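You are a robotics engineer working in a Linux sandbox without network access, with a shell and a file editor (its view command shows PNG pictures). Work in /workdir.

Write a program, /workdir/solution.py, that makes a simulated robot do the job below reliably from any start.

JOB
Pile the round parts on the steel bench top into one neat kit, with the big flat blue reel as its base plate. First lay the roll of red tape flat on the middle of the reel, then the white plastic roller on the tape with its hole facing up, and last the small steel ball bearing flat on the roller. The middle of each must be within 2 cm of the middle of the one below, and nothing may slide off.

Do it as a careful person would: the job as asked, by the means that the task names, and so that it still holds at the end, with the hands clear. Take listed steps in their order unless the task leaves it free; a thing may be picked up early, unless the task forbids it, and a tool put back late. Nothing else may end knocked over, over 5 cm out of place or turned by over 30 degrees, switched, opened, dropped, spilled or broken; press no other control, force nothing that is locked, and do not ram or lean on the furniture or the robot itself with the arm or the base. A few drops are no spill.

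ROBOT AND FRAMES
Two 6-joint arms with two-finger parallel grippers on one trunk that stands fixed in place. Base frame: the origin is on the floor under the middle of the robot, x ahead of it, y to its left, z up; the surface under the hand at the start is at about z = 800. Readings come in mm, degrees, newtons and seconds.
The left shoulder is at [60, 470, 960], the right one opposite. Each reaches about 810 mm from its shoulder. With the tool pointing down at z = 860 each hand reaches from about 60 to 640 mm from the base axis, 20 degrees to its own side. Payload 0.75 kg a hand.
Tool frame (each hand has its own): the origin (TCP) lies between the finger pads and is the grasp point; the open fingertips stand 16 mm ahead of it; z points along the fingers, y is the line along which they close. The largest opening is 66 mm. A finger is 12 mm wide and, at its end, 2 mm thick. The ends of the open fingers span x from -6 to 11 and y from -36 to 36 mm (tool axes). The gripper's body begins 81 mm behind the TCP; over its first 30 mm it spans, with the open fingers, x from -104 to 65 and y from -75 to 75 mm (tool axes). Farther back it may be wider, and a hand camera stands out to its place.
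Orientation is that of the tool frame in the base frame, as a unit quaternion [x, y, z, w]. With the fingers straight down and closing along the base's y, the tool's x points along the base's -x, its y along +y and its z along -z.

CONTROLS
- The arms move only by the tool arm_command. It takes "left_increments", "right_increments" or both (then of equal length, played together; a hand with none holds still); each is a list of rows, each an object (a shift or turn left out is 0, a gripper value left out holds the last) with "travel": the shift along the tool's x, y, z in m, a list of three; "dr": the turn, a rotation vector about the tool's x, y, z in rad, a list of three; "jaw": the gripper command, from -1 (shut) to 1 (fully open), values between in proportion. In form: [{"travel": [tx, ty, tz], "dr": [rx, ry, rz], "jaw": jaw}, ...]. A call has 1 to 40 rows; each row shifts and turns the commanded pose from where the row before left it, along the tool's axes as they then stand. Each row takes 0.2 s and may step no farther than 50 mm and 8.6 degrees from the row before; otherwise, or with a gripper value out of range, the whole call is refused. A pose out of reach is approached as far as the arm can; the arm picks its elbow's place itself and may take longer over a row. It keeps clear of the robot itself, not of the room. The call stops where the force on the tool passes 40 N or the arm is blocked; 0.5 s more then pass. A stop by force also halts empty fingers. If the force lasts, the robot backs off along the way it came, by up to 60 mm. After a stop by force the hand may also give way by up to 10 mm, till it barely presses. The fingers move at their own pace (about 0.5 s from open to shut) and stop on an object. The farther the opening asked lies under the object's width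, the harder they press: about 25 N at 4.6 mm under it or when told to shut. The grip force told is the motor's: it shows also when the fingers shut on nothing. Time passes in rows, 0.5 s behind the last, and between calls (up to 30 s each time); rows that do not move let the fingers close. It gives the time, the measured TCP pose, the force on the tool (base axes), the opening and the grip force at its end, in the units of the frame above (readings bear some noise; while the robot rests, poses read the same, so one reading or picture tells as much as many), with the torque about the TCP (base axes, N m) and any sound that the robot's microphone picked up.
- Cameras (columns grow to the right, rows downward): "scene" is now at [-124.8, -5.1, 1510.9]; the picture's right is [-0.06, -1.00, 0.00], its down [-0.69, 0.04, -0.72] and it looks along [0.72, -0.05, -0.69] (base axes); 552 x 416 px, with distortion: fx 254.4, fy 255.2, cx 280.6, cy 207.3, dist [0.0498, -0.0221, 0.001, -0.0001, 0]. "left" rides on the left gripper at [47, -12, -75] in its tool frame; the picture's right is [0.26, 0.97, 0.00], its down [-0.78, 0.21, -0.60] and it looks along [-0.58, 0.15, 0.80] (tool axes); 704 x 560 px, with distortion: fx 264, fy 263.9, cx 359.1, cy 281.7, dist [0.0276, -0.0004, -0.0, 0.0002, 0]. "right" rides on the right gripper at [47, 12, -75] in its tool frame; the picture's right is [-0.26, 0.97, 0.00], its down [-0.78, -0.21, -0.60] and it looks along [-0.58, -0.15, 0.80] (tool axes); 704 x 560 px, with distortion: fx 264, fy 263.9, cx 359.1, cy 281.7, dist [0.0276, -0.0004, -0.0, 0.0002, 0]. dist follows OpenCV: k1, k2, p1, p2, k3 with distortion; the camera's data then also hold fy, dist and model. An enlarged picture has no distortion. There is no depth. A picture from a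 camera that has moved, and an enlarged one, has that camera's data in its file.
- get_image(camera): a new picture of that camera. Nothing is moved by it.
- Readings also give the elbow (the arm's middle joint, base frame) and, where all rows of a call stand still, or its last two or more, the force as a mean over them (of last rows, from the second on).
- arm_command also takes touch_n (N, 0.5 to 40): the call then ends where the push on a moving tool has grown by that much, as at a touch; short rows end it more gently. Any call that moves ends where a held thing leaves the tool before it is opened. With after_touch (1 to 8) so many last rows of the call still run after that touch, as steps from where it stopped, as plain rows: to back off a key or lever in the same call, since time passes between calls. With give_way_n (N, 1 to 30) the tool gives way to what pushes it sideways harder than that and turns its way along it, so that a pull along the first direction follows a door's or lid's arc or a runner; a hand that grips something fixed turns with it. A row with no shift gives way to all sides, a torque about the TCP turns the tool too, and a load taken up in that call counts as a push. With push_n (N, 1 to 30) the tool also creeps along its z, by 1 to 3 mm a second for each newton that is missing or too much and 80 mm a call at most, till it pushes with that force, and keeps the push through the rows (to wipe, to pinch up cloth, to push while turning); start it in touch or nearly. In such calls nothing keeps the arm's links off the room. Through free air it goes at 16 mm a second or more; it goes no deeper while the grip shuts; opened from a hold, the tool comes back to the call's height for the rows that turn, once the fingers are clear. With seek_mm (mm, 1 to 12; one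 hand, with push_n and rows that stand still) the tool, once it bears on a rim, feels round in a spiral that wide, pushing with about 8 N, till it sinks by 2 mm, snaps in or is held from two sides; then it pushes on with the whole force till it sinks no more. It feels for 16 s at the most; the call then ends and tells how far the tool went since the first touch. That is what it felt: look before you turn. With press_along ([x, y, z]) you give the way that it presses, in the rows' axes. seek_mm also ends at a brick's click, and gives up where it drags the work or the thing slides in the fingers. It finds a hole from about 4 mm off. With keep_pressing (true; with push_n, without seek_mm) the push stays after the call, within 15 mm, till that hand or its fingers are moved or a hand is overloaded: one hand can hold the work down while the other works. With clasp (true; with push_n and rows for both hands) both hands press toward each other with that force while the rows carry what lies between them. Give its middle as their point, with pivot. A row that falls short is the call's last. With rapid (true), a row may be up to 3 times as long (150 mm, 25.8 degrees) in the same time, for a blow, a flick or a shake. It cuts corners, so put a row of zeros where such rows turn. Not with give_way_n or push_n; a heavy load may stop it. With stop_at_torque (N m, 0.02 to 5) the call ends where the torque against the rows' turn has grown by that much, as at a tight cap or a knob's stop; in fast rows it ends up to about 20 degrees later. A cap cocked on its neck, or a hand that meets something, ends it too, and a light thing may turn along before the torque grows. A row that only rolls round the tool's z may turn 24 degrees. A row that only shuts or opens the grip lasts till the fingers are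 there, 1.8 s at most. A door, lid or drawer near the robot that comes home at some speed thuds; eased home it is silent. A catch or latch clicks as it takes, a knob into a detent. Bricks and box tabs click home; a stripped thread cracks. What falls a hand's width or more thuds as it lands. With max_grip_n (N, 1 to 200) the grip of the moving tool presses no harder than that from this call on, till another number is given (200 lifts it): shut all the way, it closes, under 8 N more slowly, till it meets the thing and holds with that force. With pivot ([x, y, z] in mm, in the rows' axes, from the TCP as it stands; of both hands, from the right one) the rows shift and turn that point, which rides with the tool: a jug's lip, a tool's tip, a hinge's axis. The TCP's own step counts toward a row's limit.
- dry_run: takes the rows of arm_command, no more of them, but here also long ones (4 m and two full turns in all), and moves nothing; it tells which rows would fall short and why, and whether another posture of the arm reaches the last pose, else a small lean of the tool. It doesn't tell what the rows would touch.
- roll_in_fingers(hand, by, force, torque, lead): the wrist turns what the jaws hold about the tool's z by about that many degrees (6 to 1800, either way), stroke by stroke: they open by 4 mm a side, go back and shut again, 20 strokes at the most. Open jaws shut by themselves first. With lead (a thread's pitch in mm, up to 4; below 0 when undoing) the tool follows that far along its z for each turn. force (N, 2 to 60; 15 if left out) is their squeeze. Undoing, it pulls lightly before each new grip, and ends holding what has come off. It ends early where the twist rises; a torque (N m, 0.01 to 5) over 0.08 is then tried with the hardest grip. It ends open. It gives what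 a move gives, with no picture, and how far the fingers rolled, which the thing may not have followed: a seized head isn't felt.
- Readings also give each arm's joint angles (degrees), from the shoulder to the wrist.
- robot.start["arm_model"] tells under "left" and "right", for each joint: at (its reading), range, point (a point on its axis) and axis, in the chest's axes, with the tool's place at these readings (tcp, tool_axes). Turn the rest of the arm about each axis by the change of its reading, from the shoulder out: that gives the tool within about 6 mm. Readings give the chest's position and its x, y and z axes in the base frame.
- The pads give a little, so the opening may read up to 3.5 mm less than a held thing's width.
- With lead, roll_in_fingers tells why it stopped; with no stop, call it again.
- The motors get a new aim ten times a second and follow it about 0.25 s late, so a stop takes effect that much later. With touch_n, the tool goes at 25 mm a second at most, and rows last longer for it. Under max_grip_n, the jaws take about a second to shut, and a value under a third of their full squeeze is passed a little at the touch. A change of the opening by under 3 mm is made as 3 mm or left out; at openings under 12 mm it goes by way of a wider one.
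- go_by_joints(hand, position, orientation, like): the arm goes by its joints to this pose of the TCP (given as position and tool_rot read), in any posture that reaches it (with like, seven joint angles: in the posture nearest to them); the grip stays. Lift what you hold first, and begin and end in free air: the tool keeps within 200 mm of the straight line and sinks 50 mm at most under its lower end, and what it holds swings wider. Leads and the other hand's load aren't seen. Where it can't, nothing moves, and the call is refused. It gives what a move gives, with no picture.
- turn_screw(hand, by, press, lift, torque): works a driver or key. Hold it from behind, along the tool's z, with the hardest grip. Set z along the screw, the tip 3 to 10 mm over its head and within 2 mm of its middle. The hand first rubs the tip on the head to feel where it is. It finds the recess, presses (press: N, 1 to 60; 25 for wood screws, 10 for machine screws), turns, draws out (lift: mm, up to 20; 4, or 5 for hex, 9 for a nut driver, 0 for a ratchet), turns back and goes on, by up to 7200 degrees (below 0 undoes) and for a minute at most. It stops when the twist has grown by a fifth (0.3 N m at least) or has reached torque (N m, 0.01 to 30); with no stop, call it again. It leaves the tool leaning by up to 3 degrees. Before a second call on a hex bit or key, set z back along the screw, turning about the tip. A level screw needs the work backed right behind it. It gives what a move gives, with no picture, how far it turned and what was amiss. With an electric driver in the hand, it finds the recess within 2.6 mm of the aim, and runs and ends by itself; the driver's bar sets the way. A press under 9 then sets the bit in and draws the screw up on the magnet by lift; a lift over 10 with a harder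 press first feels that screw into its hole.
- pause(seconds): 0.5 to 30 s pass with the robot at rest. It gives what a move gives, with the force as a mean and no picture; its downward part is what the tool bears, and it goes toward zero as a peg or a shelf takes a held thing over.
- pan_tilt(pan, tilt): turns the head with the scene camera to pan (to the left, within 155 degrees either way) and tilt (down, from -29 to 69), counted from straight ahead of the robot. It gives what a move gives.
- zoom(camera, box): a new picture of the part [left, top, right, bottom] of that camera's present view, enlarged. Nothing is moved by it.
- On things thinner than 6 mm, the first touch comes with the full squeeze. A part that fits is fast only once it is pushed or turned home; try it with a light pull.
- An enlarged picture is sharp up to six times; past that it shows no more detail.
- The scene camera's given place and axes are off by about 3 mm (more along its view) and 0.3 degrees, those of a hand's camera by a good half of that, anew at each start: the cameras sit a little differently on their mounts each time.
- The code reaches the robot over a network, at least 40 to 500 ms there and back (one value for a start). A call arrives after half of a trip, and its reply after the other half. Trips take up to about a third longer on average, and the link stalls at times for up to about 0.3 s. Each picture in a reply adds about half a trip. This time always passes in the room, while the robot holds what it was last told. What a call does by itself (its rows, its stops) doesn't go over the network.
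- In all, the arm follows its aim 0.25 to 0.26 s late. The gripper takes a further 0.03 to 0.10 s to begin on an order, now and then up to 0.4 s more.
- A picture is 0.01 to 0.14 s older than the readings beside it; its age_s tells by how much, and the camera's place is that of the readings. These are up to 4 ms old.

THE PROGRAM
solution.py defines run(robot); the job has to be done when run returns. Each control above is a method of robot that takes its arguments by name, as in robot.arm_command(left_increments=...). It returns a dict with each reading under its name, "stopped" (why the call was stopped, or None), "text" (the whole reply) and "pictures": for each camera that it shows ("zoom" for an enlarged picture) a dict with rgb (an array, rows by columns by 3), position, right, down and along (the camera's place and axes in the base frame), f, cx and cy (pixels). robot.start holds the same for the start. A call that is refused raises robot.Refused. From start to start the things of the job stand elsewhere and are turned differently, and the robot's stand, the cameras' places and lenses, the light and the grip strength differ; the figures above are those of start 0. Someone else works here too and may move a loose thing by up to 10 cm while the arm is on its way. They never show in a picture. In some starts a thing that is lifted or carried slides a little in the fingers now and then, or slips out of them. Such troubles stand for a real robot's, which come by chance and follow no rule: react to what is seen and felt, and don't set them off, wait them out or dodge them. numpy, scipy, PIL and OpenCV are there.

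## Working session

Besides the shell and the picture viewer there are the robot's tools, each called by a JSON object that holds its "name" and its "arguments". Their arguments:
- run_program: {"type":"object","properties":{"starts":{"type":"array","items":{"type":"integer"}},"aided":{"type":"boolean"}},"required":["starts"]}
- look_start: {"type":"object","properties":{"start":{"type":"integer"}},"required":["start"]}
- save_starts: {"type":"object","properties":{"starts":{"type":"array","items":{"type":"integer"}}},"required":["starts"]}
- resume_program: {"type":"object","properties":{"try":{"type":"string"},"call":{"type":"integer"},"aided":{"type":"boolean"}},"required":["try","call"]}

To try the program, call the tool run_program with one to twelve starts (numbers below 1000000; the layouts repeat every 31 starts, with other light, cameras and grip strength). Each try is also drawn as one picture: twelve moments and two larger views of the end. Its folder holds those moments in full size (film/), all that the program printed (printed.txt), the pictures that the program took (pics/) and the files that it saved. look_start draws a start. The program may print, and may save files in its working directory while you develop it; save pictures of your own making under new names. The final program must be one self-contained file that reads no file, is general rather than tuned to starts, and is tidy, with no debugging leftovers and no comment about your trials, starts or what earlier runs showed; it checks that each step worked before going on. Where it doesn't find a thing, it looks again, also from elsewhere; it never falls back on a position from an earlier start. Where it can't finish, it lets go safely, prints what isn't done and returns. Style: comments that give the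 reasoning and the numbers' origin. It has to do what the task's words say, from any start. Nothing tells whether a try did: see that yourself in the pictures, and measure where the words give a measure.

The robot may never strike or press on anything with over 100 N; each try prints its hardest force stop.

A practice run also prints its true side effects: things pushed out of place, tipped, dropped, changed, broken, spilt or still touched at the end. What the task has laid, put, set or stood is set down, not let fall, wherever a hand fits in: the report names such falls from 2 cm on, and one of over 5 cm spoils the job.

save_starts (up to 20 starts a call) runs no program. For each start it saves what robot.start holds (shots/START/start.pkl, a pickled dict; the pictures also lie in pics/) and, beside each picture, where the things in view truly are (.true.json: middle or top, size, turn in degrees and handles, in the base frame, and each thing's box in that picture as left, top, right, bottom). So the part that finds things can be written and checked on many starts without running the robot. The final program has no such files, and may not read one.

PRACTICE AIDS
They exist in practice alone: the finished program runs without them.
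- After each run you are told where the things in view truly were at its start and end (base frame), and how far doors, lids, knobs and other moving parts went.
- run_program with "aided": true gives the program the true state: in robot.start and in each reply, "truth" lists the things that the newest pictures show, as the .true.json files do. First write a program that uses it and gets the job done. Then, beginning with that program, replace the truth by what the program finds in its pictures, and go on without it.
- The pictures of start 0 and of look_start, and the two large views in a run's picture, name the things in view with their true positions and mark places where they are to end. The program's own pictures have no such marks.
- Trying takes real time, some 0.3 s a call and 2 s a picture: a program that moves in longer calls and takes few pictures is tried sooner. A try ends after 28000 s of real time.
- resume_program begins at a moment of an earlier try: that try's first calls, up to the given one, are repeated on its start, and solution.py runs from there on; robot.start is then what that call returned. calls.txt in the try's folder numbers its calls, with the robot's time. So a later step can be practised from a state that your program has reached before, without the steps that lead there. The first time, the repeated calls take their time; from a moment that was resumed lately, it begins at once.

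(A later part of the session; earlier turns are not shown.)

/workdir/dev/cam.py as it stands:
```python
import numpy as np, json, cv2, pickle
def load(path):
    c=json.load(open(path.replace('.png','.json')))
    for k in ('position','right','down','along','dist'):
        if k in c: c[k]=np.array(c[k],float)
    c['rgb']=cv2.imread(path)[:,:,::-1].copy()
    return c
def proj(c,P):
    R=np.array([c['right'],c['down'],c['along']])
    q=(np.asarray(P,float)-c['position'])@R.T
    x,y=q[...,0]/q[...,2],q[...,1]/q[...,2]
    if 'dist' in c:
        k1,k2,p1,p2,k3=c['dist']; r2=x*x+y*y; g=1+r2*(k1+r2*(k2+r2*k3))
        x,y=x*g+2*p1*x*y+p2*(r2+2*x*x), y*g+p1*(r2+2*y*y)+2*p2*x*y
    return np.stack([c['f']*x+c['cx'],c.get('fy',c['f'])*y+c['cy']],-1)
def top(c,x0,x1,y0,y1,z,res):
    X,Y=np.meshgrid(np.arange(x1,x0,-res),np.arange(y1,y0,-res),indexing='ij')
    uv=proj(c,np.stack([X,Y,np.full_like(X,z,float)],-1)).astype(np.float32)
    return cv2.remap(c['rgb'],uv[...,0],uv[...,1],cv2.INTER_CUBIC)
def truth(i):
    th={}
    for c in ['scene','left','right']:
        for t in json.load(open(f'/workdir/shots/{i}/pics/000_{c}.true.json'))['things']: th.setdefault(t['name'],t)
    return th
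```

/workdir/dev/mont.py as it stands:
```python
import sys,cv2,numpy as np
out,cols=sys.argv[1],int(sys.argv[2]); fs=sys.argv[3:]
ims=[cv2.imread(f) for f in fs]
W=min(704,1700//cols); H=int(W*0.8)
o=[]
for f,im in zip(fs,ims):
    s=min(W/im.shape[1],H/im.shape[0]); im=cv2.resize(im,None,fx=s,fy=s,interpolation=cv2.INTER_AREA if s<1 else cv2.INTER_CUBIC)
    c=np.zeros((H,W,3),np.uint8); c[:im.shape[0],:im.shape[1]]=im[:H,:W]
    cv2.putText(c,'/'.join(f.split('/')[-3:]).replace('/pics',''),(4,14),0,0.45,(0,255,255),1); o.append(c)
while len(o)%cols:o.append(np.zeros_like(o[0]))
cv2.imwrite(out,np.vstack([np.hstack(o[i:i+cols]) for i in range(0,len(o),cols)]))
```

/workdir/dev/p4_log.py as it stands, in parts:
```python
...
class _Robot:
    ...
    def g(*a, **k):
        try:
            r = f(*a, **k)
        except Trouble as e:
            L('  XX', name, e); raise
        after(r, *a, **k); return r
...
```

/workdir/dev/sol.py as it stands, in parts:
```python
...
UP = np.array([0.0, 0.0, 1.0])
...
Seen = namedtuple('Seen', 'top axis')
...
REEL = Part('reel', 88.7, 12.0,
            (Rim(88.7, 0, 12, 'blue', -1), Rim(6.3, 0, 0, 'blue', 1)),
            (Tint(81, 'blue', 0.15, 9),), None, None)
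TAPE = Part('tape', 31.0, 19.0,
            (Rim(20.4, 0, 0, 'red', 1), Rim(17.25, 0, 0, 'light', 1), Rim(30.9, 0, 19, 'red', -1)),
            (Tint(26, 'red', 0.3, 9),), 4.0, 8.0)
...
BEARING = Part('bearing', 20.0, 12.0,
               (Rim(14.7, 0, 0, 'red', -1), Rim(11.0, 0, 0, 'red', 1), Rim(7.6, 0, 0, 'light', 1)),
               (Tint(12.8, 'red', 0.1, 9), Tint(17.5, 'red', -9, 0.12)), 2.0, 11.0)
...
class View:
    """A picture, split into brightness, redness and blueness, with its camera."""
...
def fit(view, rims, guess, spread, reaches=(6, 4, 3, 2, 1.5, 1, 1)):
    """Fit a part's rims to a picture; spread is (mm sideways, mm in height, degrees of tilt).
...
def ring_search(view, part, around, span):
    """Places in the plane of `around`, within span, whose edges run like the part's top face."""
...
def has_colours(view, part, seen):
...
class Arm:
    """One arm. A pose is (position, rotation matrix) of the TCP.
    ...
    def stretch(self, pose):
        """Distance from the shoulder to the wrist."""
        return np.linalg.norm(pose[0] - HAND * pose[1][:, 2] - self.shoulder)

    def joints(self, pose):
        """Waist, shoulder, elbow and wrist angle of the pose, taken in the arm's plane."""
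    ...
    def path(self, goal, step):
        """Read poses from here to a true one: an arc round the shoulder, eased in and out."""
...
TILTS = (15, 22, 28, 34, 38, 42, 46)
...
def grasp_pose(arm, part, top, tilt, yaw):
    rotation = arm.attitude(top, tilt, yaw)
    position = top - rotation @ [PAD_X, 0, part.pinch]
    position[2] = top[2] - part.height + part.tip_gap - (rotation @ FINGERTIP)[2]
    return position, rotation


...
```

{"name": "run_program", "arguments": {"starts": [29], "aided": true}}

```text
start 29: the program crashed; ended at 204 s after 151 calls; force stops 2, the hardest at 52 N; side effects: none; picture: runs/008_start29/film.png
truly, at the start (base frame, mm): insulating tape middle [670.0, -271.0, 809.0], turned 143.0 degrees; component reel middle [426.0, -67.0, 806.0], turned -60.0 degrees; idler roller middle [457.0, 131.0, 815.0], turned -114.0 degrees; ball bearing middle [457.0, -353.0, 806.0], turned 68.0 degrees; open paste jar middle [510.0, 412.0, 833.0], turned -90.0 degrees
truly, at the end (base frame, mm): insulating tape middle [669.0, -331.0, 809.0], turned 156.0 degrees; component reel middle [426.0, -67.0, 806.0], turned -60.0 degrees; idler roller middle [457.0, 131.0, 815.0], turned -114.0 degrees; ball bearing middle [457.0, -353.0, 806.0], turned 68.0 degrees; solder bar middle [421.0, -390.0, 612.0], turned -88.0 degrees; bars drawer middle [529.0, -300.0, 633.0], slid to 0.0 (shut 0.0, open 363.0); solder bar middle [423.0, -209.0, 612.0], turned -87.0 degrees; open paste jar middle [510.0, 412.0, 833.0], turned -90.0 degrees; solder paste jar middle [500.0, 652.0, 836.0], turned -80.0 degrees; lid middle [470.0, 772.0, 868.0], turned -105.0 degrees; solder paste jar middle [470.0, 772.0, 836.0], turned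 -105.0 degrees; paste spatula middle [420.0, 595.0, 613.0], turned -96.0 degrees; viscometer power switch middle [696.0, 480.0, 846.0], turned to 0.0 degrees (shut 0.0, open 90.0); spatulas drawer middle [529.0, 600.0, 633.0], slid to 0.0 (shut 0.0, open 363.0); paste stencil middle [499.0, -745.0, 810.0], turned 90.0 degrees
truly, parts that move: viscometer power switch turns from 0 (shut) to 90 (open) degrees: 0 at the start, 0 to 0 on the way, 0 at the end; spatulas drawer slides from 0 (shut) to 363 (open) mm: 0 at the start, 0 to 0 on the way, 0 at the end; bars drawer slides from 0 (shut) to 363 (open) mm: 0 at the start, 0 to 0 on the way, 0 at the end; tension gauge power switch turns from 0 (shut) to 90 (open) degrees: 0 at the start, 0 to 0 on the way, 0 at the end
solution.py:24: RuntimeWarning: invalid value encountered in divide
  return v / np.linalg.norm(v, axis=-1, keepdims=True)
Once more: the reel is no longer where it was.
Once more: the tape is no longer where it was.
Once more: the reel is no longer where it was.
Once more: the right arm stopped: stopped in row 3 (right hand): the held thing left the tool; the commanded pose is now the measured one.
Once more: the reel is no longer where it was.
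Once more: the right arm stopped: stopped in row 15 (right hand): the force on the tool passed its limit at 50 N (the readings are from after the stop); the commanded pose is now the measured one.
Traceback (most recent call last):
  File "solution.py", line 921, in run
    _run(_Robot(robot))
    ~~~~^^^^^^^^^^^^^^^
  File "solution.py", line 865, in run
    move.arm.withdraw()
    ~~~~~~~~~~~~~~~~~^^
  File "solution.py", line 441, in withdraw
    self.go(position - 30 * heading(rotation) + 40 * UP, rotation, step=9)
    ~~~~~~~^^^^^^^^^^^^^^^^^^^^^^^^^^^^^^^^^^^^^^^^^^^^^^^^^^^^^^^^^^^^^^^
  File "solution.py", line 417, in go
    self.follow(self.path((position, rotation), step))
    ~~~~~~~~~~~^^^^^^^^^^^^^^^^^^^^^^^^^^^^^^^^^^^^^^^
  File "solution.py", line 898, in g
    r = f(*a, **k)
  File "solution.py", line 410, in follow
    self.send(commands)
    ~~~~~~~~~^^^^^^^^^^
  File "solution.py", line 389, in send
    self.play(rows[first:first + 40])
    ~~~~~~~~~^^^^^^^^^^^^^^^^^^^^^^^^
  File "solution.py", line 396, in play
    raise Trouble(f'the {self.side} arm stopped: {reply["stopped"]}')
<run_path>.Trouble: the right arm stopped: stopped in row 2 (right hand): the force on the tool passed its limit at 52 N (the readings are from after the stop); the commanded pose is now the measured one
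```

```bash
cd /workdir; cut -c1-230 runs/008_start29/log.txt | head -90; ls runs/008_start29/pics | grep png | tr '\n' ' '
```

```text
[7 t5] BENCH reel [427.  -66.5 812. ] on None; tape [ 671.2 -271.1  819. ] on None; roller [459.7 131.6 833. ] on None; bearing [ 457.5 -352.3  812. ] on None; front 364.0
[7 t5] PLAN right tape cost 0.6 tilt 28 yaws 0 0 reel [427.  -66.5 812. ]
[8 t9]    r go [ 345. -377.  960.] err [-3.4 -1.1 -9.1] ang [-0.   1.4 -0.2] F [-1. -2.  2.] q [130.  -0.  53.] bias [ 0.2  0.9  0.8 -0.3] w 66.0
[9 t12]    r go [ 637. -282.  940.] err [2.4 1.5 3.7] ang [-0.1 -0.1  0.6] F [-24.  -0.  -4.] q [65.  0. 52.] bias [ 0.1  1.2 -0.4  0.5] w 66.0
[10 t14]    r go [ 637. -282.  871.] err [-0.7  1.9  1.1] ang [-0.1 -0.4  0.3] F [ 3. -0.  5.] q [73. -0. 40.] bias [-0.1  0.8  0.2 -0.1] w 66.0
[11 t14]   locate tape [ 669.6 -269.4  819. ] d [-1.7  1.7] tcp-top [-35.5  -0.1  52.6] lean [-1.6  0.2  0.9] rise -0.9 cam [ 0.2 -0.3  0.8]
[12 t15]    r go [ 646. -277.  848.] err [-1.3 -3.7 -0.7] ang [ 0.2  0.3 -0.5] F [-21.  -0.   3.] q [71. -3. 39.] bias [0.1 0.8 0.4 0.1] w 66.0
[13 t15]   locate tape [ 669.4 -270.1  819. ] d [-0.2 -0.7] tcp-top [-25.8  -3.2  27.8] lean [-1.7  0.1  0.9] rise -0.7 cam [ 0.5 -0.3  0.8]
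[14 t16]    r go [ 646. -278.  848.] err [1.4 0.6 0. ] ang [-0.  -0.  -0.1] F [-22.  -1.   2.] q [70. -3. 39.] bias [ 0.1 -0.1  0.3  0.3] w 66.0
[15 t16]   locate tape [ 669.8 -270.2  819. ] d [ 0.3 -0.1] tcp-top [-23.7   0.8  28.4] lean [-1.6  0.1  0.9] rise -0.7 cam [ 0.2 -0.4  0.6]
[16 t18]    r go [ 655. -275.  828.] err [-2.4  0.3 -8.7] ang [0.  0.3 0. ] F [-22.   1.   4.] q [69. -3. 37.] bias [ 0.   0.3  1.2 -0.7] w 66.0
[17 t18]   locate tape [ 669.9 -270.6  819. ] d [ 0.2 -0.4] tcp-top [-18.3   0.7  -0.3] lean [-1.6  0.1  0.9] rise -0.7 cam [ 0.1 -0.5  0.8]
[18 t19]    r go [ 655. -275.  828.] err [ 1.3 -0.6  0.1] ang [0.  0.4 0. ] F [-6.  1. -7.] q [67. -3. 39.] bias [0.1 0.8 0.2 0.2] w 66.0
[19 t19]   locate tape [ 669.8 -270.7  819. ] d [-0.1 -0.1] tcp-top [-14.4  -0.6   8.6] lean [-1.6  0.2  0.8] rise -0.6 cam [ 0.7 -0.7  0.9]
[20 t21]    r go [ 669. -271.  823.] err [ 0.8  0.4 -2.6] ang [ 0.   0.3 -0.1] F [-26.  -0.   2.] q [61. -3. 41.] bias [ 0.1  1.4 -0.6  0.7] w 66.0
[21 t21]   locate tape [ 670.  -271.5  819. ] d [ 0.2 -0.8] tcp-top [-0.   1.3  0.7] lean [-1.6  0.1  0.9] rise -0.7 cam [ 0.3 -0.4  0.7]
[22 t22]    r go [ 669. -272.  823.] err [-0.   1.   1.2] ang [ 0.  -0.5  0.2] F [25.  1. -6.] q [62. -3. 40.] bias [-0.   1.   0.1 -0. ] w 66.0
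[23 t22]   locate tape [ 669.9 -271.6  819. ] d [-0.1 -0. ] tcp-top [-0.7  1.   4.3] lean [-1.6  0.1  0.9] rise -1.0 cam [ 0.5 -0.6  0.6]
[24 t24]   jaw -1 60.1 [ 668.7 -271.   825. ]
[25 t25]    r go [ 669. -271.  840.] err [-0.9 -0.8 -1. ] ang [-0.   0.6 -0. ] F [-3. -0. -8.] q [61. -3. 43.] bias [-0.   1.2 -0.3  0.7] w 60.1
[26 t29]    r go [ 474. -110.  859.] err [-0.5 -0.8 -0.8] ang [ 0.1 -0.3 -0.2] F [20. -0. -5.] q [93. -4. 29.] bias [0.1 1.1 0.1 0.1] w 60.1
[27 t29]   in_hand [ 1.9 -0.   4.5] [-48.  -0. -88.] d [ 0.3  0.9 -0.4] 0.3deg 
[27 t29]   locate reel None d None tcp-top None lean [-1.6  0.1  0.9] rise -1.0 cam [ 0.5 -0.6  0.6]
[28 t30]    r go [ 474. -111.  858.] err [-0.  0.  0.] ang [-0.  0. -0.] F [19. -0. -5.] q [93. -4. 29.] bias [0.1 1.1 0.1 0.1] w 60.1
[29 t34]    r go [ 669. -271.  847.] err [1.  1.  1.6] ang [-0.   0.   0.1] F [-27.  -0.   0.] q [61. -3. 43.] bias [-0.   1.2 -0.4  0.5] w 60.1
[30 t35]    r go [ 669. -271.  830.] err [-0.6 -0.3  0.5] ang [ 0.  -0.5  0.1] F [8. 0. 5.] q [63. -3. 40.] bias [-0.   0.8  0.5 -0.5] w 60.1
[35 t40]   jaw 1 66.0 [ 665.4 -272.4  822.5]
[35 t40]   set_down: off goal [-3.3 -1.4 -2.5]
[36 t40]   jaw 1 66.0 [ 665.4 -272.4  822.5]
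[37 t42]    r go [ 637. -282.  862.] err [ 0.8 -0.8  0.4] ang [-0.2  0.1  0.1] F [25. -0. -3.] q [73. -3. 40.] bias [-0.1  1.   0.1 -0.1] w 66.0
[38 t44]    r go [ 638. -282.  941.] err [-2.1 -0.9 -1.1] ang [-0.1  0.4 -0. ] F [-2.  1. -9.] q [67. -2. 51.] bias [0.  0.8 0.5 0.1] w 66.0
[39 t47]    r go [ 345. -377.  961.] err [ 2.9 -1.4  1.5] ang [ 0.  -0.2 -0. ] F [13. -1. -0.] q [128.  -2.  53.] bias [ 0.3  1.1 -0.1  0.1] w 66.0
[40 t49]    r go [ 330. -510. 1001.] err [-1.   3.8  0.8] ang [-0.1 -0.2  0.6] F [ 3.  1. -7.] q [127.  -2.  63.] bias [-0.5  0.7  0.1  0.1] w 66.0
[44 t49] BENCH reel [427.  -66.5 812. ] on None; tape [ 670.8 -270.6  819. ] on None; roller [459.7 131.6 833. ] on None; bearing [ 457.4 -352.3  812. ] on None; front 364.0
[44 t49] PLAN right tape cost 0.6 tilt 28 yaws 0 0 reel [427.  -66.5 812. ]
[45 t53]    r go [ 345. -377.  961.] err [-1.8 -4.8  0. ] ang [-0.2  0.2 -0.8] F [ 2. -1.  7.] q [129.  -3.  54.] bias [0.4 0.5 0.2 0.4] w 66.0
[46 t56]    r go [ 637. -282.  941.] err [-0.5  6.  -2.3] ang [-0.   0.2  0.4] F [-23.   0.  -4.] q [67. -3. 51.] bias [-0.2  0.6  0.5  0.2] w 66.0
[47 t58]    r go [ 637. -282.  872.] err [ 0.4 -2.   1.8] ang [ 0.2 -0.1 -0.2] F [5. 1. 6.] q [73. -3. 41.] bias [0.  0.5 0.4 0.3] w 66.0
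[48 t58]   locate tape [ 715.1 -252.5  819. ] d [44.2 18.1] tcp-top [-83.1  -5.1  54.5] lean [-1.6  0.2  0.9] rise -0.6 cam [ 0.4 -0.5  0.8]
[49 t58]   jaw 1 66.0 [ 637.9 -283.5  874.1]
[50 t61]    r go [ 609. -293.  914.] err [ 2.  -0.3 -2.5] ang [ 0.   0.2 -0. ] F [22.  2. -2.] q [79. -3. 42.] bias [ 0.   1.1 -0.3  0.6] w 66.0
[51 t62]    r go [ 611. -292.  941.] err [-1.1 -0.2 -0.3] ang [ 0.  -0.1 -0.1] F [-2.  1. -9.] q [77. -2. 46.] bias [0.  0.9 0.2 0.2] w 66.0
[52 t65]    r go [ 346. -378.  961.] err [0.1 1.4 3.7] ang [-0.1 -0.5 -0.1] F [13. -0.  1.] q [128.  -3.  54.] bias [-0.2  0.4 -0.   0.5] w 66.0
[53 t67]    r go [ 330. -510. 1001.] err [ 0.4  1.5 -1.7] ang [ 0.  -0.  -0.2] F [ 4.  2. -5.] q [127.  -2.  62.] bias [-0.5  0.5  0.2  0.1] w 66.0
[57 t67] BENCH reel [427.  -66.5 812. ] on None; tape [ 736.6 -251.4  819. ] on None; roller [459.7 131.6 833. ] on None; bearing [ 457.4 -352.3  812. ] on None; front 364.0
[57 t67] PLAN right tape cost 12.0 tilt 46 yaws 0 0 reel [427.  -66.5 812. ]
[58 t71]    r go [ 345. -378.  961.] err [-0.1 -4.4 -1.5] ang [-0.2  0.5 -0.8] F [ 2. -1.  7.] q [129.  -3.  53.] bias [0.3 0.9 0.1 0.3] w 66.0
[59 t74]    r go [ 700. -263.  941.] err [-0.2  7.3 -0.5] ang [0.  0.2 0.3] F [-24.  -1.  -1.] q [64. -5. 30.] bias [-0.3  1.  -0.1  0.6] w 66.0
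[60 t76]    r go [ 700. -263.  871.] err [ 0.4 -1.8  2.1] ang [-0.  -0.1 -0.1] F [3. 1. 5.] q [69. -6. 20.] bias [-0.2  0.8 -0.1  0.7] w 66.0
[61 t76]   locate tape [ 734.4 -250.   819. ] d [-2.2  1.4] tcp-top [-36.5  -3.6  53. ] lean [-2.4  0.2  1.6] rise -1.1 cam [-0.  -0.4  0.7]
[62 t78]    r go [ 708. -259.  848.] err [ 1.2 -1.7  2. ] ang [ 0.  -0.5 -0.4] F [-23.  -1.   2.] q [ 66. -10.  19.] bias [-0.   0.8 -0.2  0.3] w 66.0
[63 t78]   locate tape [ 734.5 -250.6  819. ] d [ 0.1 -0.5] tcp-top [-26.2  -1.2  29.4] lean [-2.4  0.1  1.6] rise -1.1 cam [ 0.1 -0.5  1. ]
[64 t79]    r go [ 717. -256.  827.] err [-1.8 -1.2 -1.7] ang [-0.2  0.2 -0. ] F [-26.  -2.   5.] q [ 63. -10.  19.] bias [0.1 0.6 0.4 0.1] w 66.0
[65 t79]   locate tape [ 734.5 -251.1  819. ] d [-0.  -0.5] tcp-top [-20.1  -0.7   5.9] lean [-2.3  0.   1.6] rise -0.8 cam [ 0.5 -0.6  0.8]
[66 t81]    r go [ 731. -252.  822.] err [-1.2  0.6  0.9] ang [-0.3  0.2 -0.2] F [-28.  -0.   3.] q [55. -9. 22.] bias [0.  0.3 0.7 0.2] w 66.0
[67 t81]   locate tape [ 734.6 -252.   819. ] d [ 0.1 -0.9] tcp-top [-4.5  1.4  3. ] lean [-2.3  0.   1.6] rise -1.1 cam [ 0.4 -0.7  0.6]
[68 t82]   jaw -1 59.4 [ 730.1 -251.1  823.2]
[69 t84]    r go [ 730. -251.  838.] err [-0.6 -0.5 -2.1] ang [-0.1  0.4 -0.2] F [ -4.   0. -10.] q [55. -8. 24.] bias [0.  0.5 0.6 0.6] w 59.4
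[70 t88]    r go [ 471. -111.  857.] err [ 3.2 -0.3  2.4] ang [ 0.1 -0.4  0. ] F [15.  2. -9.] q [107. -22.   1.] bias [ 0.   0.6 -0.   0.7] w 59.4
[71 t88]   in_hand [-1.1 -0.1  5. ] [-72.  -1. -70.] d [-0.5  2.2 -0. ] 0.1deg 
[71 t88]   locate reel None d None tcp-top None lean [-2.3  0.   1.6] rise -1.1 cam [ 0.4 -0.7  0.6]
[72 t89]    r go [ 473. -109.  860.] err [-1.3  1.  -0.9] ang [-1.7 -0.3 -1.4] F [16.  3. -8.] q [108. -22.   0.] bias [0.1 0.6 0.1 0.2] w 59.4
[73 t94]    r go [ 730. -251.  845.] err [-7.6 -3.5  4.1] ang [-0.8 -0.2 -1.1] F [-27.   1.   2.] q [ 58. -12.  24.] bias [ 0.4 -1.6  3.9 -1.6] w 59.1
[74 t96]    r go [ 730. -251.  828.] err [-0.5 -0.2 -1.8] ang [-1.1  0.1 -1.2] F [-27.  -2.   4.] q [ 55. -13.  23.] bias [ 0.4 -1.5  3.9 -1.7] w 59.1
[78 t100]   jaw 1 66.0 [ 731.2 -250.4  825.6]
[78 t100]   set_down: off goal [1.1 0.7 2.4]
[79 t100]   jaw 1 66.0 [ 731.2 -250.4  825.6]
[80 t102]    r go [ 702. -259.  866.] err [1.5 0.7 1.1] ang [-1.5 -0.5 -1.2] F [26.  2. -5.] q [ 67. -22.  22.] bias [ 0.3 -1.3  3.6 -2.1] w 66.0
[81 t104]    r go [ 704. -258.  941.] err [-1.6  5.6  3.9] ang [-1.3  0.4 -1. ] F [-3. -0. -9.] q [ 62. -14.  33.] bias [-0.  -1.6  3.3 -1.1] w 66.0
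[82 t107]    r go [ 345. -377.  961.] err [5.8 6.9 5.8] ang [-1.1 -0.2 -1.8] F [13.  2.  1.] q [127.  -6.  55.] bias [-1.3 -0.8  1.6 -0.2] w 66.0
[83 t109]    r go [ 330. -510. 1001.] err [-7.4 -0.6  3.3] ang [-0.7 -0.5 -2.6] F [12.  2.  2.] q [128.  -5.  64.] bias [-1.2 -2.7  2.4  0.4] w 66.0
[87 t109] BENCH reel [427.  -66.5 812. ] on None; tape [ 737. -249.  819.] on None; roller [459.7 131.6 833. ] on None; bearing [ 457.5 -352.3  812. ] on None; front 364.0
[87 t109] PLAN right tape cost 12.7 tilt 46 yaws 0 0 reel [427.  -66.5 812. ]
[88 t114]    r go [ 345. -377.  961.] err [ 3.3 -1.3 -7.4] ang [-1.1  0.5 -2.7] F [-3. -1.  3.] q [128.  -6.  53.] bias [-1.  -1.1  2.5 -0.6] w 66.0
[89 t117]    r go [ 700. -261.  941.] err [-2.4 -9.9 -1.4] ang [-0.9 -0.  -2.2] F [-24.  -0.  -1.] q [ 65. -10.  30.] bias [-0.1 -1.5  3.5 -1.3] w 66.0
[90 t119]    r go [ 700. -261.  871.] err [ 2.2 -6.2  0.4] ang [-1.1 -0.4 -1.8] F [ 5. -1.  4.] q [ 68. -14.  21.] bias [ 0.4 -1.1  3.  -1.6] w 66.0
[91 t119]   locate tape [ 734.5 -247.9  819. ] d [-2.6  1.1] tcp-top [-34.2  -8.   52. ] lean [-2.4  0.1  1.6] rise -0.9 cam [ 0.3 -0.8  1. ]
[92 t120]    r go [ 708. -256.  847.] err [-1.6 -0.8  0.1] ang [-1.2 -0.  -1.1] F [-23.  -2.   5.] q [ 66. -15.  20.] bias [ 0.5 -1.4  3.5 -1.9] w 66.0
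[93 t120]   locate tape [ 735.  -247.9  819. ] d [ 0.5 -0. ] tcp-top [-29.6  -0.6  27.4] lean [-2.3  0.   1.6] rise -0.9 cam [ 0.3 -0.6  1.1]
[94 t122]    r go [ 717. -254.  827.] err [-0.9  4.6 -1.2] ang [-1.   0.4 -0.8] F [-25.   0.   3.] q [ 61. -14.  20.] bias [ 0.1 -1.3  3.4 -1.5] w 66.0
[95 t122]   locate tape [ 735.4 -246.9  819. ] d [0.4 1. ] tcp-top [-20.    3.8   6.2] lean [-2.3 -0.1  1.6] rise -0.9 cam [ 0.4 -0.7  1. ]
[96 t123]    r go [ 718. -253.  827.] err [-0.1 -2.5  0.3] ang [-1.3 -0.  -1.3] F [-22.  -0.   4.] q [ 61. -14.  20.] bias [ 0.3 -1.3  3.4 -1.5] w 66.0
[97 t123]   locate tape [ 735.5 -247.4  819. ] d [ 0.1 -0.5] tcp-top [-18.4  -2.    7.8] lean [-2.3 -0.1  1.6] rise -0.7 cam [ 0.2 -0.8  1.5]
[98 t124]    r go [ 718. -253.  827.] err [ 0.6 -0.5  0.5] ang [-1.4 -0.3 -1. ] F [-25.  -2.   4.] q [ 61. -15.  20.] bias [ 0.3 -1.3  3.4 -1.6] w 66.0
[99 t124]   locate tape [ 736.  -248.5  819. ] d [ 0.6 -1.1] tcp-top [-18.    0.6   7.9] lean [-2.3 -0.1  1.6] rise -0.7 cam [ 0.4 -0.5  1. ]
[100 t126]    r go [ 733. -250.  822.] err [-2.8 -1.1 -0.5] ang [-1.1 -0.3 -0.8] F [-28.  -1.   4.] q [ 56. -12.  22.] bias [ 0.4 -2.   5.1 -2.9] w 66.0
[101 t126]   locate tape [ 736.2 -249.4  819. ] d [ 0.2 -0.9] tcp-top [-6.1 -0.2  1.6] lean [-2.3 -0.   1.6] rise -1.0 cam [ 0.4 -0.6  0.8]
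[102 t127]    r go [ 733. -250.  822.] err [-0.4 -1.2  0.1] ang [-1.1  0.3 -1.2] F [-29.  -0.   4.] q [ 54. -12.  24.] bias [ 0.4 -1.9  4.8 -2.4] w 66.0
[103 t127]   locate tape [ 735.9 -249.4  819. ] d [-0.2 -0.1] tcp-top [-3.6 -1.2  2.3] lean [-2.3 -0.1  1.6] rise -1.2 cam [ 0.4 -0.6  0.8]
[104 t128]   jaw -1 59.1 [ 733.3 -250.9  823.2]
000_left.png 000_right.png 000_scene.png 004_scene.png 005_zoom.png 006_zoom.png 007_zoom.png 012_right.png 014_right.png 016_right.png 019_right.png 021_right.png 023_right.png 026_right.png 031_right.png 048_scene.png 049_zoom.png 050_zoom.png 051_zoom.png 056_right.png 063_scene.png 064_zoom.png 065_zoom.png 066_zoom.png 071_right.png 073_right.png 076_right.png 078_right.png 083_right.png 099_scene.png 100_zoom.png 101_zoom.png 102_zoom.png 107_right.png 109_right.png 111_right.png 114_right.png 116_right.png 118_right.png 120_right.png 130_scene.png 131_zoom.png 132_zoom.png 133_zoom.png 138_right.png 140_right.png 142_right.png 144_right.png 146_right.png 151_right.png 167_scene.png 168_zoom.png 169_zoom.png 170_zoom.png 
```

View /workdir/runs/008_start29/film.png

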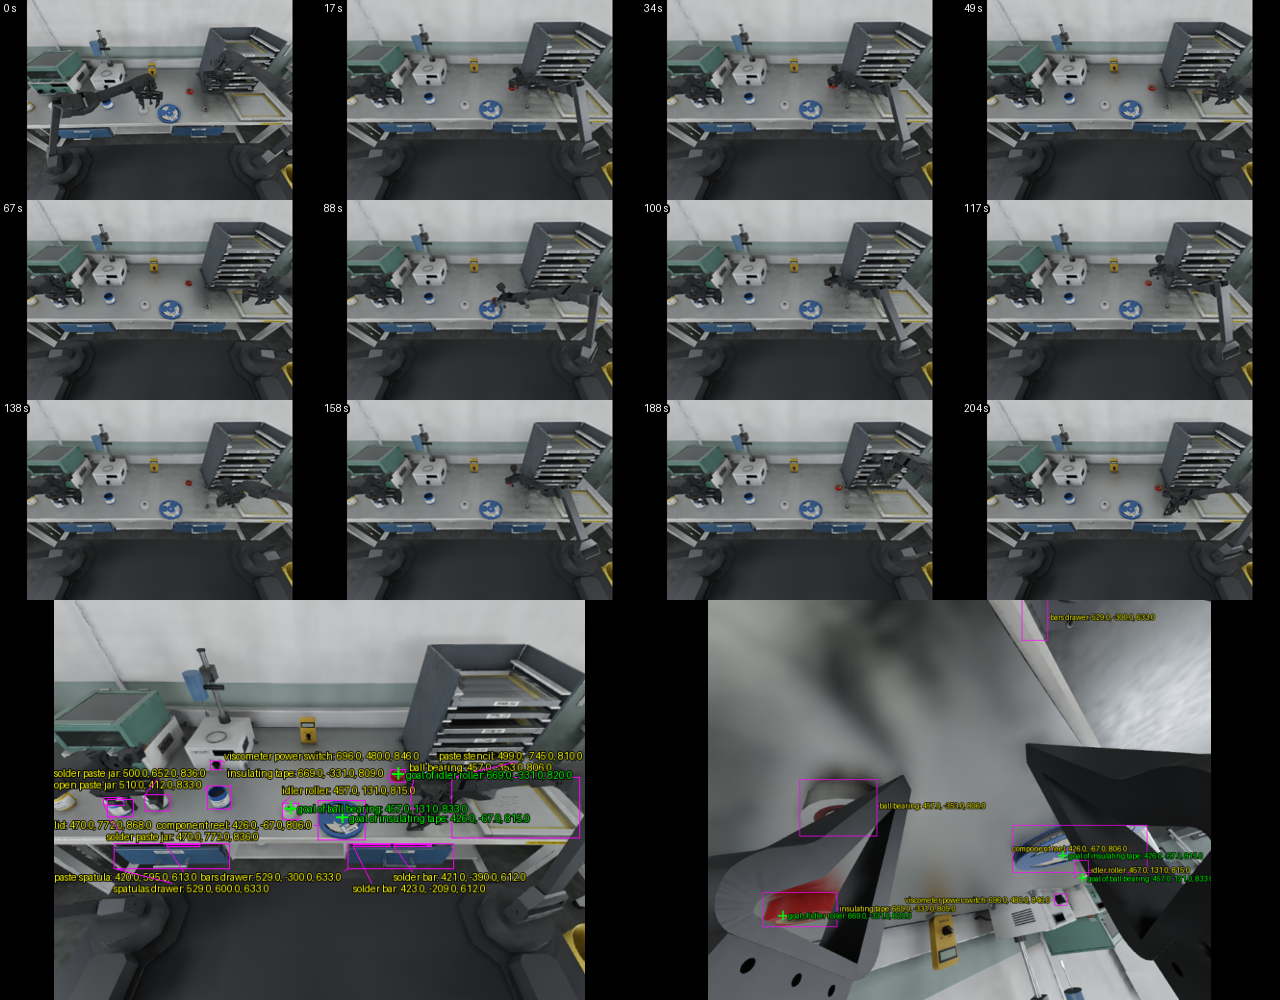

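```bash
cd /workdir; cut -c1-260 runs/008_start29/log.txt | sed -n '91,200p'; grep -n -i -E "short|reach|commanded" runs/008_start29/calls.txt | cut -c1-300 | head; sed -n 68,76p runs/008_start29/calls.txt | cut -c1-300; python3 dev/mont.py /tmp/m.png 3 runs/008_start29/pics/{026,031,078,083,146,151}_right.png
```

```text
[105 t130]    !! arm_command stopped in row 3 (right hand): the held thing left the tool; the commanded pose is now the measured one  []
[105 t130]   XX follow the right arm stopped: stopped in row 3 (right hand): the held thing left the tool; the commanded pose is now the measured one
[106 t131]   jaw 1 65.7 [ 735.1 -253.6  844.3]
[107 t133]    r go [ 706. -262.  884.] err [13.   5.7 13.7] ang [ 0.  -1.4  0.3] F [29.  1. -3.] q [ 61. -16.  26.] bias [-0.  -0.6  0.2 -0.5] w 65.7
[108 t135]    r go [ 717. -252.  941.] err [-0.5  0.7 -0.1] ang [ 0.3 -0.  -0. ] F [-5. -1. -8.] q [ 56. -13.  34.] bias [-0.  -0.7  0.5 -0.7] w 65.7
[109 t138]    r go [ 346. -378.  961.] err [ 0.5 -2.3 -4.6] ang [-0.1  0.1 -0.2] F [14. -1. -0.] q [129.  -3.  53.] bias [ 0.4 -0.2  0.9 -1.6] w 65.7
[110 t140]    r go [ 330. -510. 1001.] err [-2.6  1.6 -0.1] ang [1.1 0.2 0.5] F [ 1.  1. -8.] q [127.  -2.  63.] bias [ 0.1 -0.6  1.2 -1.2] w 65.7
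[114 t140] BENCH reel [427.  -66.5 812. ] on None; tape [ 739.1 -253.9  819. ] on None; roller [459.7 131.6 833. ] on None; bearing [ 457.4 -352.3  812. ] on None; front 364.0
[114 t140] PLAN right tape cost 13.0 tilt 46 yaws 0 0 reel [427.  -66.5 812. ]
[115 t144]    r go [ 346. -379.  961.] err [ 2.3 -0.3  2.5] ang [ 0.2 -0.4 -0.2] F [ 2. -1.  8.] q [128.  -3.  54.] bias [ 0.1 -0.6  0.7 -1.2] w 65.7
[116 t148]    r go [ 702. -266.  941.] err [0.1 2.9 1.9] ang [0.1 0.2 0.5] F [-25.  -1.  -2.] q [63. -5. 31.] bias [-0.1 -0.6  0.2 -0.4] w 65.7
[117 t150]    r go [ 702. -266.  872.] err [-0.2 -0.9  1.6] ang [ 0.2 -0.3  0. ] F [ 6. -1.  4.] q [68. -8. 21.] bias [-0.  -0.8  0.5 -0.7] w 65.7
[118 t150]   locate tape [ 736.5 -252.5  819. ] d [-2.6  1.4] tcp-top [-36.7  -2.9  52.9] lean [-2.3  0.2  1.6] rise -1.3 cam [ 0.3 -0.4  0.4]
[119 t151]    r go [ 710. -261.  848.] err [ 0.4 -1.1 -1. ] ang [ 0.3  0.1 -0.1] F [-23.  -2.   4.] q [65. -8. 20.] bias [ 0.  -0.6  0.3 -0.6] w 65.7
[120 t151]   locate tape [ 736.6 -253.   819. ] d [ 0.1 -0.5] tcp-top [-27.   -0.6  26.6] lean [-2.4  0.1  1.6] rise -1.0 cam [ 0.6 -0.5  0.6]
[121 t153]    r go [ 719. -259.  827.] err [0.2 0.4 0.4] ang [0.4 0.  0. ] F [-25.  -1.   6.] q [61. -8. 19.] bias [ 0.  -0.6  0.2 -0.5] w 65.7
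[122 t153]   locate tape [ 736.7 -253.8  819. ] d [ 0.1 -0.7] tcp-top [-18.2   1.1   7.5] lean [-2.3  0.   1.6] rise -1.3 cam [ 0.5 -0.6  0.5]
[123 t154]    r go [ 719. -259.  828.] err [0.7 0.1 0.3] ang [ 0.5 -0.2 -0. ] F [-18.  -1.   6.] q [61. -8. 19.] bias [ 0.  -0.6  0.2 -0.5] w 65.7
[124 t154]   locate tape [ 736.7 -253.9  819. ] d [-0.  -0.1] tcp-top [-17.7   0.2   7.7] lean [-2.3  0.1  1.6] rise -1.2 cam [ 0.5 -0.5  0.4]
[125 t156]    r go [ 733. -255.  823.] err [-0.  -0.1  0.4] ang [ 0.1 -0.1  0.1] F [-29.  -1.   4.] q [54. -7. 22.] bias [ 0.  -0.7  0.3 -0.7] w 65.7
[126 t156]   locate tape [ 736.4 -254.8  819. ] d [-0.3 -0.9] tcp-top [-2.9  0.7  2.6] lean [-2.3  0.1  1.6] rise -1.3 cam [ 0.7 -0.4  0.1]
[127 t157]   jaw -1 59.1 [ 734.2 -255.6  823.2]
[128 t158]    r go [ 734. -256.  838.] err [-0.2  0.3 -0.6] ang [ 0.1 -0.  -0.1] F [ 2.  0. -9.] q [54. -7. 24.] bias [ 0.  -0.7  0.5 -0.8] w 59.1
[129 t163]    r go [ 473. -112.  857.] err [ 0.4 -3.9 -2.4] ang [-0.6  0.2  0.1] F [15.  0. -8.] q [107. -12.   0.] bias [ 0.4 -0.4  0.3 -0.8] w 59.1
[130 t163]   in_hand [4.6 0.5 6.8] [-63.   0. -77.] d [4.1 0.4 3.1] 6.6deg 
[130 t163]   locate reel None d None tcp-top None lean [-2.3  0.1  1.6] rise -1.3 cam [ 0.7 -0.4  0.1]
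[131 t166]    r go [ 476. -114.  855.] err [-3.   4.4 -2.7] ang [-0.4 -0.1  0.3] F [ 6.  1. -5.] q [108. -77.  -3.] bias [ 0.1 -0.4  0.7 -1.5] w 59.1
[132 t167]    r go [ 734. -256.  845.] err [-203.7  211.5    8.6] ang [ 1.1  0.3 26.2] F [-8. -3.  5.] q [108. -84.  -1.] bias [-22.7 -28.9  54.3 -26.5] w 59.1
[134 t178]    r go [ 734. -256.  828.] err [-89.6 -47.7  -1.9] ang [ 1.5 -1.2  4. ] F [-6.  3. 10.] q [  88. -126.   -8.] bias [-18.3 -33.8  65.1 -33.5] w 59.1
[137 t181]   jaw 1 66.0 [ 662.5 -332.5  822. ]
[137 t181]   set_down: off goal [-71.7 -76.9  -1.2]
[138 t181]   jaw 1 66.0 [ 662.4 -332.5  821.9]
[139 t184]    r go [ 634. -343.  862.] err [17.1 -8.7  0.6] ang [2.2 1.6 7.8] F [12. -0. -8.] q [  87. -127.  -24.] bias [-17.5 -30.   57.2 -26.9] w 66.0
[140 t185]    r go [ 653. -348.  941.] err [-8.9 -6.3 24.8] ang [ 2.9 -0.8  8.5] F [ 1. -0. -7.] q [  86. -141.  -30.] bias [-17.  -32.5  57.1 -24.2] w 66.0
[141 t188]    r go [ 352. -403.  961.] err [ 62.2 -35.1  97.8] ang [ 2.4 -0.6  9.5] F [14. -1.  5.] q [ 102. -175.  -72.] bias [-11.5 -24.6  30.4  -5.7] w 66.0
[142 t191]    r go [ 330. -510. 1001.] err [ 48.4 -47.5  30.3] ang [ 2.8  0.1 14.7] F [13. -2.  6.] q [ 113. -172.  -69.] bias [ -3.1 -14.8  16.2  -0.4] w 66.0
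[146 t191] BENCH reel [427.  -66.5 812. ] on None; tape [ 670.  -331.4  819. ] on None; roller [459.7 131.6 833. ] on None; bearing [ 457.4 -352.3  812. ] on None; front 364.0
[146 t191] PLAN right tape cost 3.0 tilt 34 yaws -40 0 reel [427.  -66.5 812. ]
[147 t197]    r go [ 350. -392.  961.] err [-73.1  44.6  14.9] ang [ 2.2 -2.3 22.8] F [12. -2.  3.] q [ 139. -175.  -58.] bias [-14.2 -31.9  26.3   4.3] w 66.0
[148 t199]    r go [ 637. -315.  941.] err [-273.1   58.3  -33.3] ang [ 5.  12.1 59.3] F [-12.  -4.  -1.] q [ 134. -175.  -34.] bias [-24.5 -77.5  95.3 -15.6] w 66.0
[149 t202]    !! arm_command stopped in row 15 (right hand): the force on the tool passed its limit at 50 N (the readings are from after the stop); the commanded pose is now the measured one  []
[149 t202]   XX follow the right arm stopped: stopped in row 15 (right hand): the force on the tool passed its limit at 50 N (the readings are from after the stop); the commanded pose is now the measured one
[150 t203]   jaw 1 65.0 [ 387.4 -321.6  822.3]
[151 t204]    !! arm_command stopped in row 2 (right hand): the force on the tool passed its limit at 52 N (the readings are from after the stop); the commanded pose is now the measured one  []
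[151 t204]   XX follow the right arm stopped: stopped in row 2 (right hand): the force on the tool passed its limit at 52 N (the readings are from after the stop); the commanded pose is now the measured one
68 82.3 s arm_command
69 83.5 s arm_command
70 88.0 s arm_command
71 88.1 s get_image
72 89.2 s arm_command
73 94.5 s arm_command
74 96.1 s arm_command
75 97.0 s arm_command
76 98.0 s arm_command
```

View /tmp/m.png

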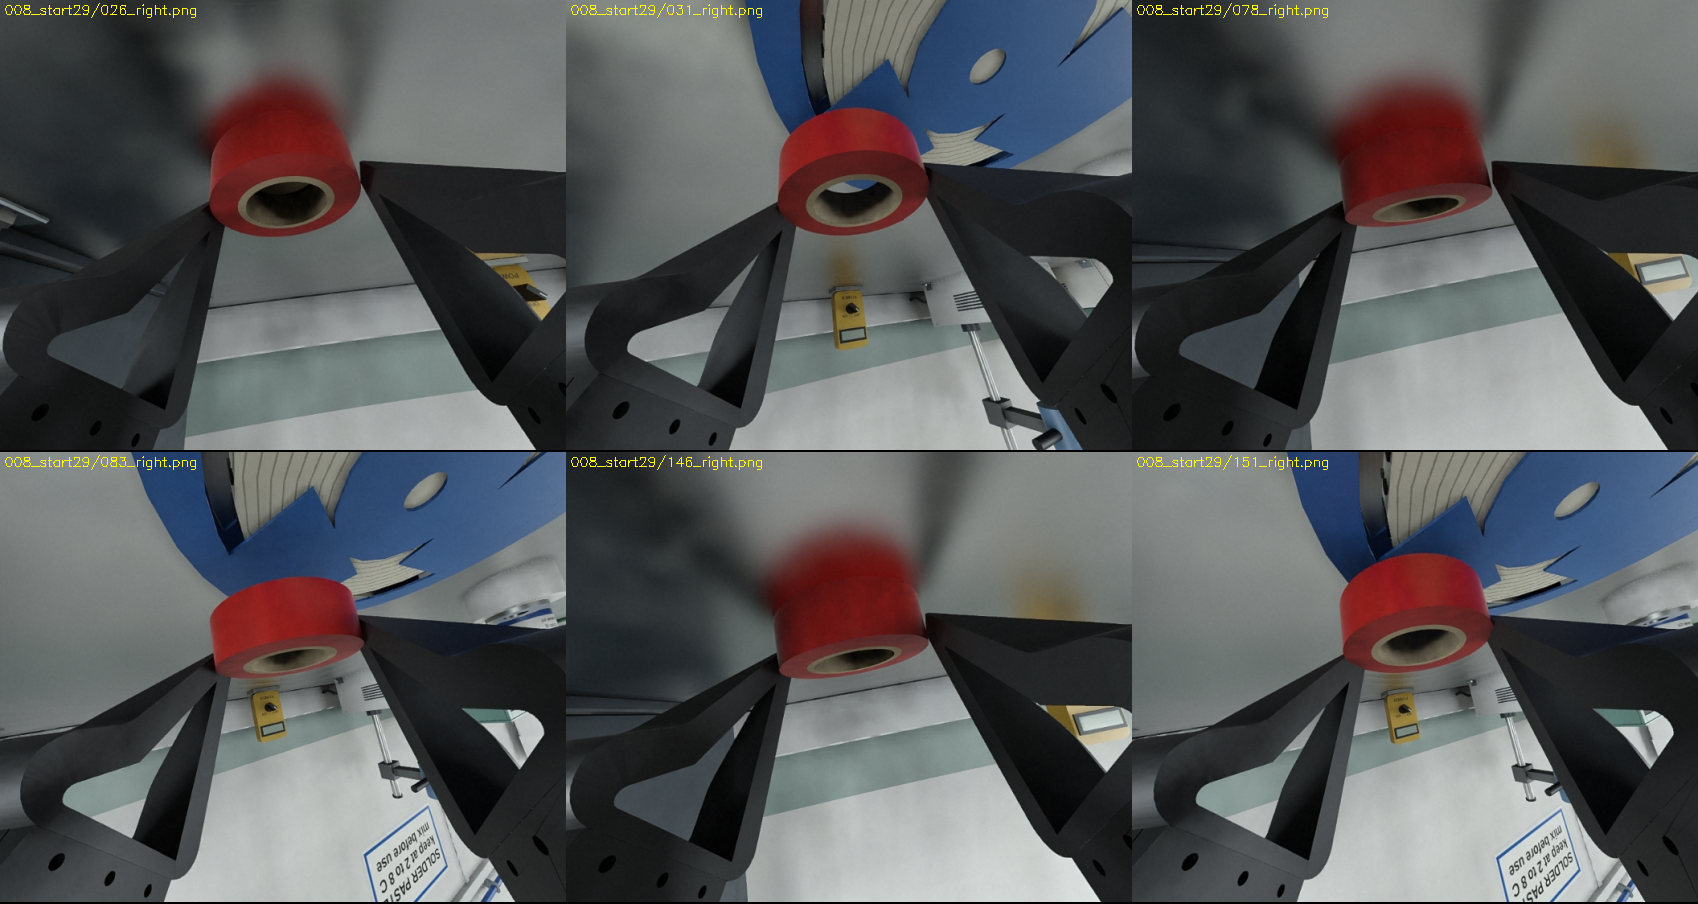

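```bash
cd /workdir; cp solution.py /tmp/keep.py; cat > solution.py <<'E'
def run(robot):
    print(robot.start['text'])
    print([k for k in robot.start])
E
cat > /tmp/t2.py <<'E'
import sys,glob,time,pickle; sys.path.insert(0,'dev')
from sol import *
from cam import load
np.set_printoptions(precision=1,suppress=True,linewidth=200)
class R: start=pickle.load(open('shots/0/start.pkl','rb'))
a=Arm(R,'right')
rs=np.arange(270,760,40)
print('   ',rs)
for part,z in ((BEARING,812),(TAPE,831),(BEARING,876)):
  for t in TILTS:
    P=[grasp_pose(a,part,np.array([60+r,-470,z]),t,0) for r in rs]
    print(z,t,np.array([np.degrees(a.joints(p)[3]) for p in P]).round().astype(int),np.array([a.stretch(p) for p in P]).round().astype(int)[-5:])
for f in ('031','083','151'):
    v=View(load(f'runs/008_start29/pics/{f}_right.png'))
    top=np.array([427,-66.5,812.])
    c=ring_search(v,REEL,Seen(top,UP),35); print([(round(float(s),2),g.top) for s,g in c[:2]])
    for sp in ((15,10,4),(15,4,1)):
        s,sh=fit(v,REEL.rims,c[0][1],sp); print(f,s.top,s.axis*57,sh*100,has_colours(v,REEL,s))
print(R.start['arm_model']['right'])
E
python3 /tmp/t2.py
```

```text
    [270 310 350 390 430 470 510 550 590 630 670 710 750]
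812 15 [-19 -21 -24 -28 -31 -36 -41 -47 -54 -64 -80 -80 -79] [541 581 621 661 701]
812 22 [ -9 -11 -14 -17 -21 -25 -30 -35 -41 -49 -62 -72 -72] [516 556 596 636 676]
812 28 [  1  -1  -4  -7 -11 -15 -20 -25 -31 -38 -47 -65 -65] [495 535 575 615 655]
812 34 [ 12   9   6   3  -1  -5 -10 -15 -20 -27 -35 -48 -58] [475 515 555 595 635]
812 38 [ 20  17  13  10   6   1  -3  -8 -14 -20 -27 -38 -54] [463 503 543 583 623]
812 42 [ 28  25  21  17  13   8   4  -1  -7 -13 -20 -29 -49] [451 491 531 571 611]
812 46 [ 38  33  29  24  20  15  11   6   0  -6 -13 -21 -36] [441 481 521 561 601]
831 15 [-23 -25 -27 -30 -34 -38 -43 -49 -56 -66 -81 -81 -80] [544 583 623 663 703]
831 22 [-13 -15 -17 -20 -23 -27 -32 -37 -43 -51 -64 -73 -73] [519 558 598 638 678]
831 28 [ -4  -5  -8 -10 -14 -18 -22 -27 -33 -40 -49 -67 -66] [498 538 578 617 657]
831 34 [  6   5   2  -1  -4  -8 -12 -17 -22 -29 -37 -50 -60] [478 518 558 598 638]
831 38 [ 14  12   9   6   3  -1  -6 -10 -16 -22 -29 -40 -55] [466 506 545 585 625]
831 42 [ 22  20  17  13  10   6   1  -4  -9 -15 -22 -31 -50] [454 494 534 574 614]
831 46 [ 31  28  25  21  17  13   8   3  -2  -8 -15 -23 -39] [443 483 523 563 603]
876 15 [-36 -36 -37 -40 -42 -46 -50 -56 -62 -73 -86 -85 -85] [551 590 630 669 708]
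876 22 [-28 -27 -28 -30 -32 -35 -39 -44 -50 -58 -74 -78 -77] [526 565 604 643 683]
876 28 [-20 -19 -19 -21 -23 -26 -30 -34 -39 -46 -56 -71 -71] [504 543 583 622 662]
876 34 [-12 -10 -10 -12 -14 -17 -20 -24 -29 -35 -43 -58 -64] [483 523 562 602 641]
876 38 [ -5  -4  -4  -5  -7 -10 -14 -18 -22 -28 -35 -46 -59] [470 509 549 588 628]
876 42 [  1   3   3   2  -1  -4  -7 -11 -16 -21 -28 -37 -55] [457 497 536 576 616]
876 46 [  8  10  10   9   6   3   0  -4  -9 -14 -20 -29 -45] [445 485 524 564 604]
[(0.29, array([556. , -24.5, 812. ])), (0.24, array([403. ,  44.5, 812. ]))]
031 [552.4 -32.  815.9] [-0.3  1.6 57. ] [ 4.2 31.9] False
031 [554.2 -28.5 813.8] [-0.2  0.2 57. ] [ 2.8 29.2] False
[(0.35, array([448. ,  47.5, 812. ])), (0.34, array([427. , -75.5, 812. ]))]
083 [444.   48.2 812.4] [-1.5  1.7 57. ] [8.3 0. ] False
083 [446.8  51.9 812.5] [-0.1  0.2 57. ] [6.9 0. ] False
[(0.28, array([457. ,  50.5, 812. ])), (0.23, array([424. , -78.5, 812. ]))]
151 [458.3  50.8 812.2] [ 0.7 -0.8 57. ] [8.3 0. ] False
151 [459.5  51.6 811.3] [ 0.3 -0.2 57. ] [8.3 0. ] False
{'at': [-45.85, 2.6, 0.0, 94.8, -0.21, 84.64, -45.88], 'range': [[-175.0, 175.0], [-104.0, 70.0], [0.0, 0.0], [2.0, 178.0], [-175.0, 175.0], [-105.0, 126.0], [-175.0, 175.0]], 'point': [[60.0, -470.0, -48.0], [60.0, -470.0, 0.0], [60.0, -470.0, 0.0], [110.9, -522.5, 297.0], [249.1, -664.8, 271.2], [318.1, -735.9, 258.3], [315.3, -733.5, 153.6]], 'axis': [[0.0, 0.0, 1.0], [0.7176, 0.6965, 0.0], [0.0, 0.0, 0.0], [0.7176, 0.6965, 0.0], [0.6907, -0.7116, -0.1289], [0.7172, 0.6968, -0.0036], [-0.0275, 0.0231, -0.9994]], 'slides': [False, False, False, False, False, False, False], 'tcp': [312.7, -731.3, 58.7], 'tool_axes': [[-0.9996, -0.0003, 0.0267], [0.0003, 0.9997, 0.0231], [-0.0267, 0.0231, -0.9994]]}
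```

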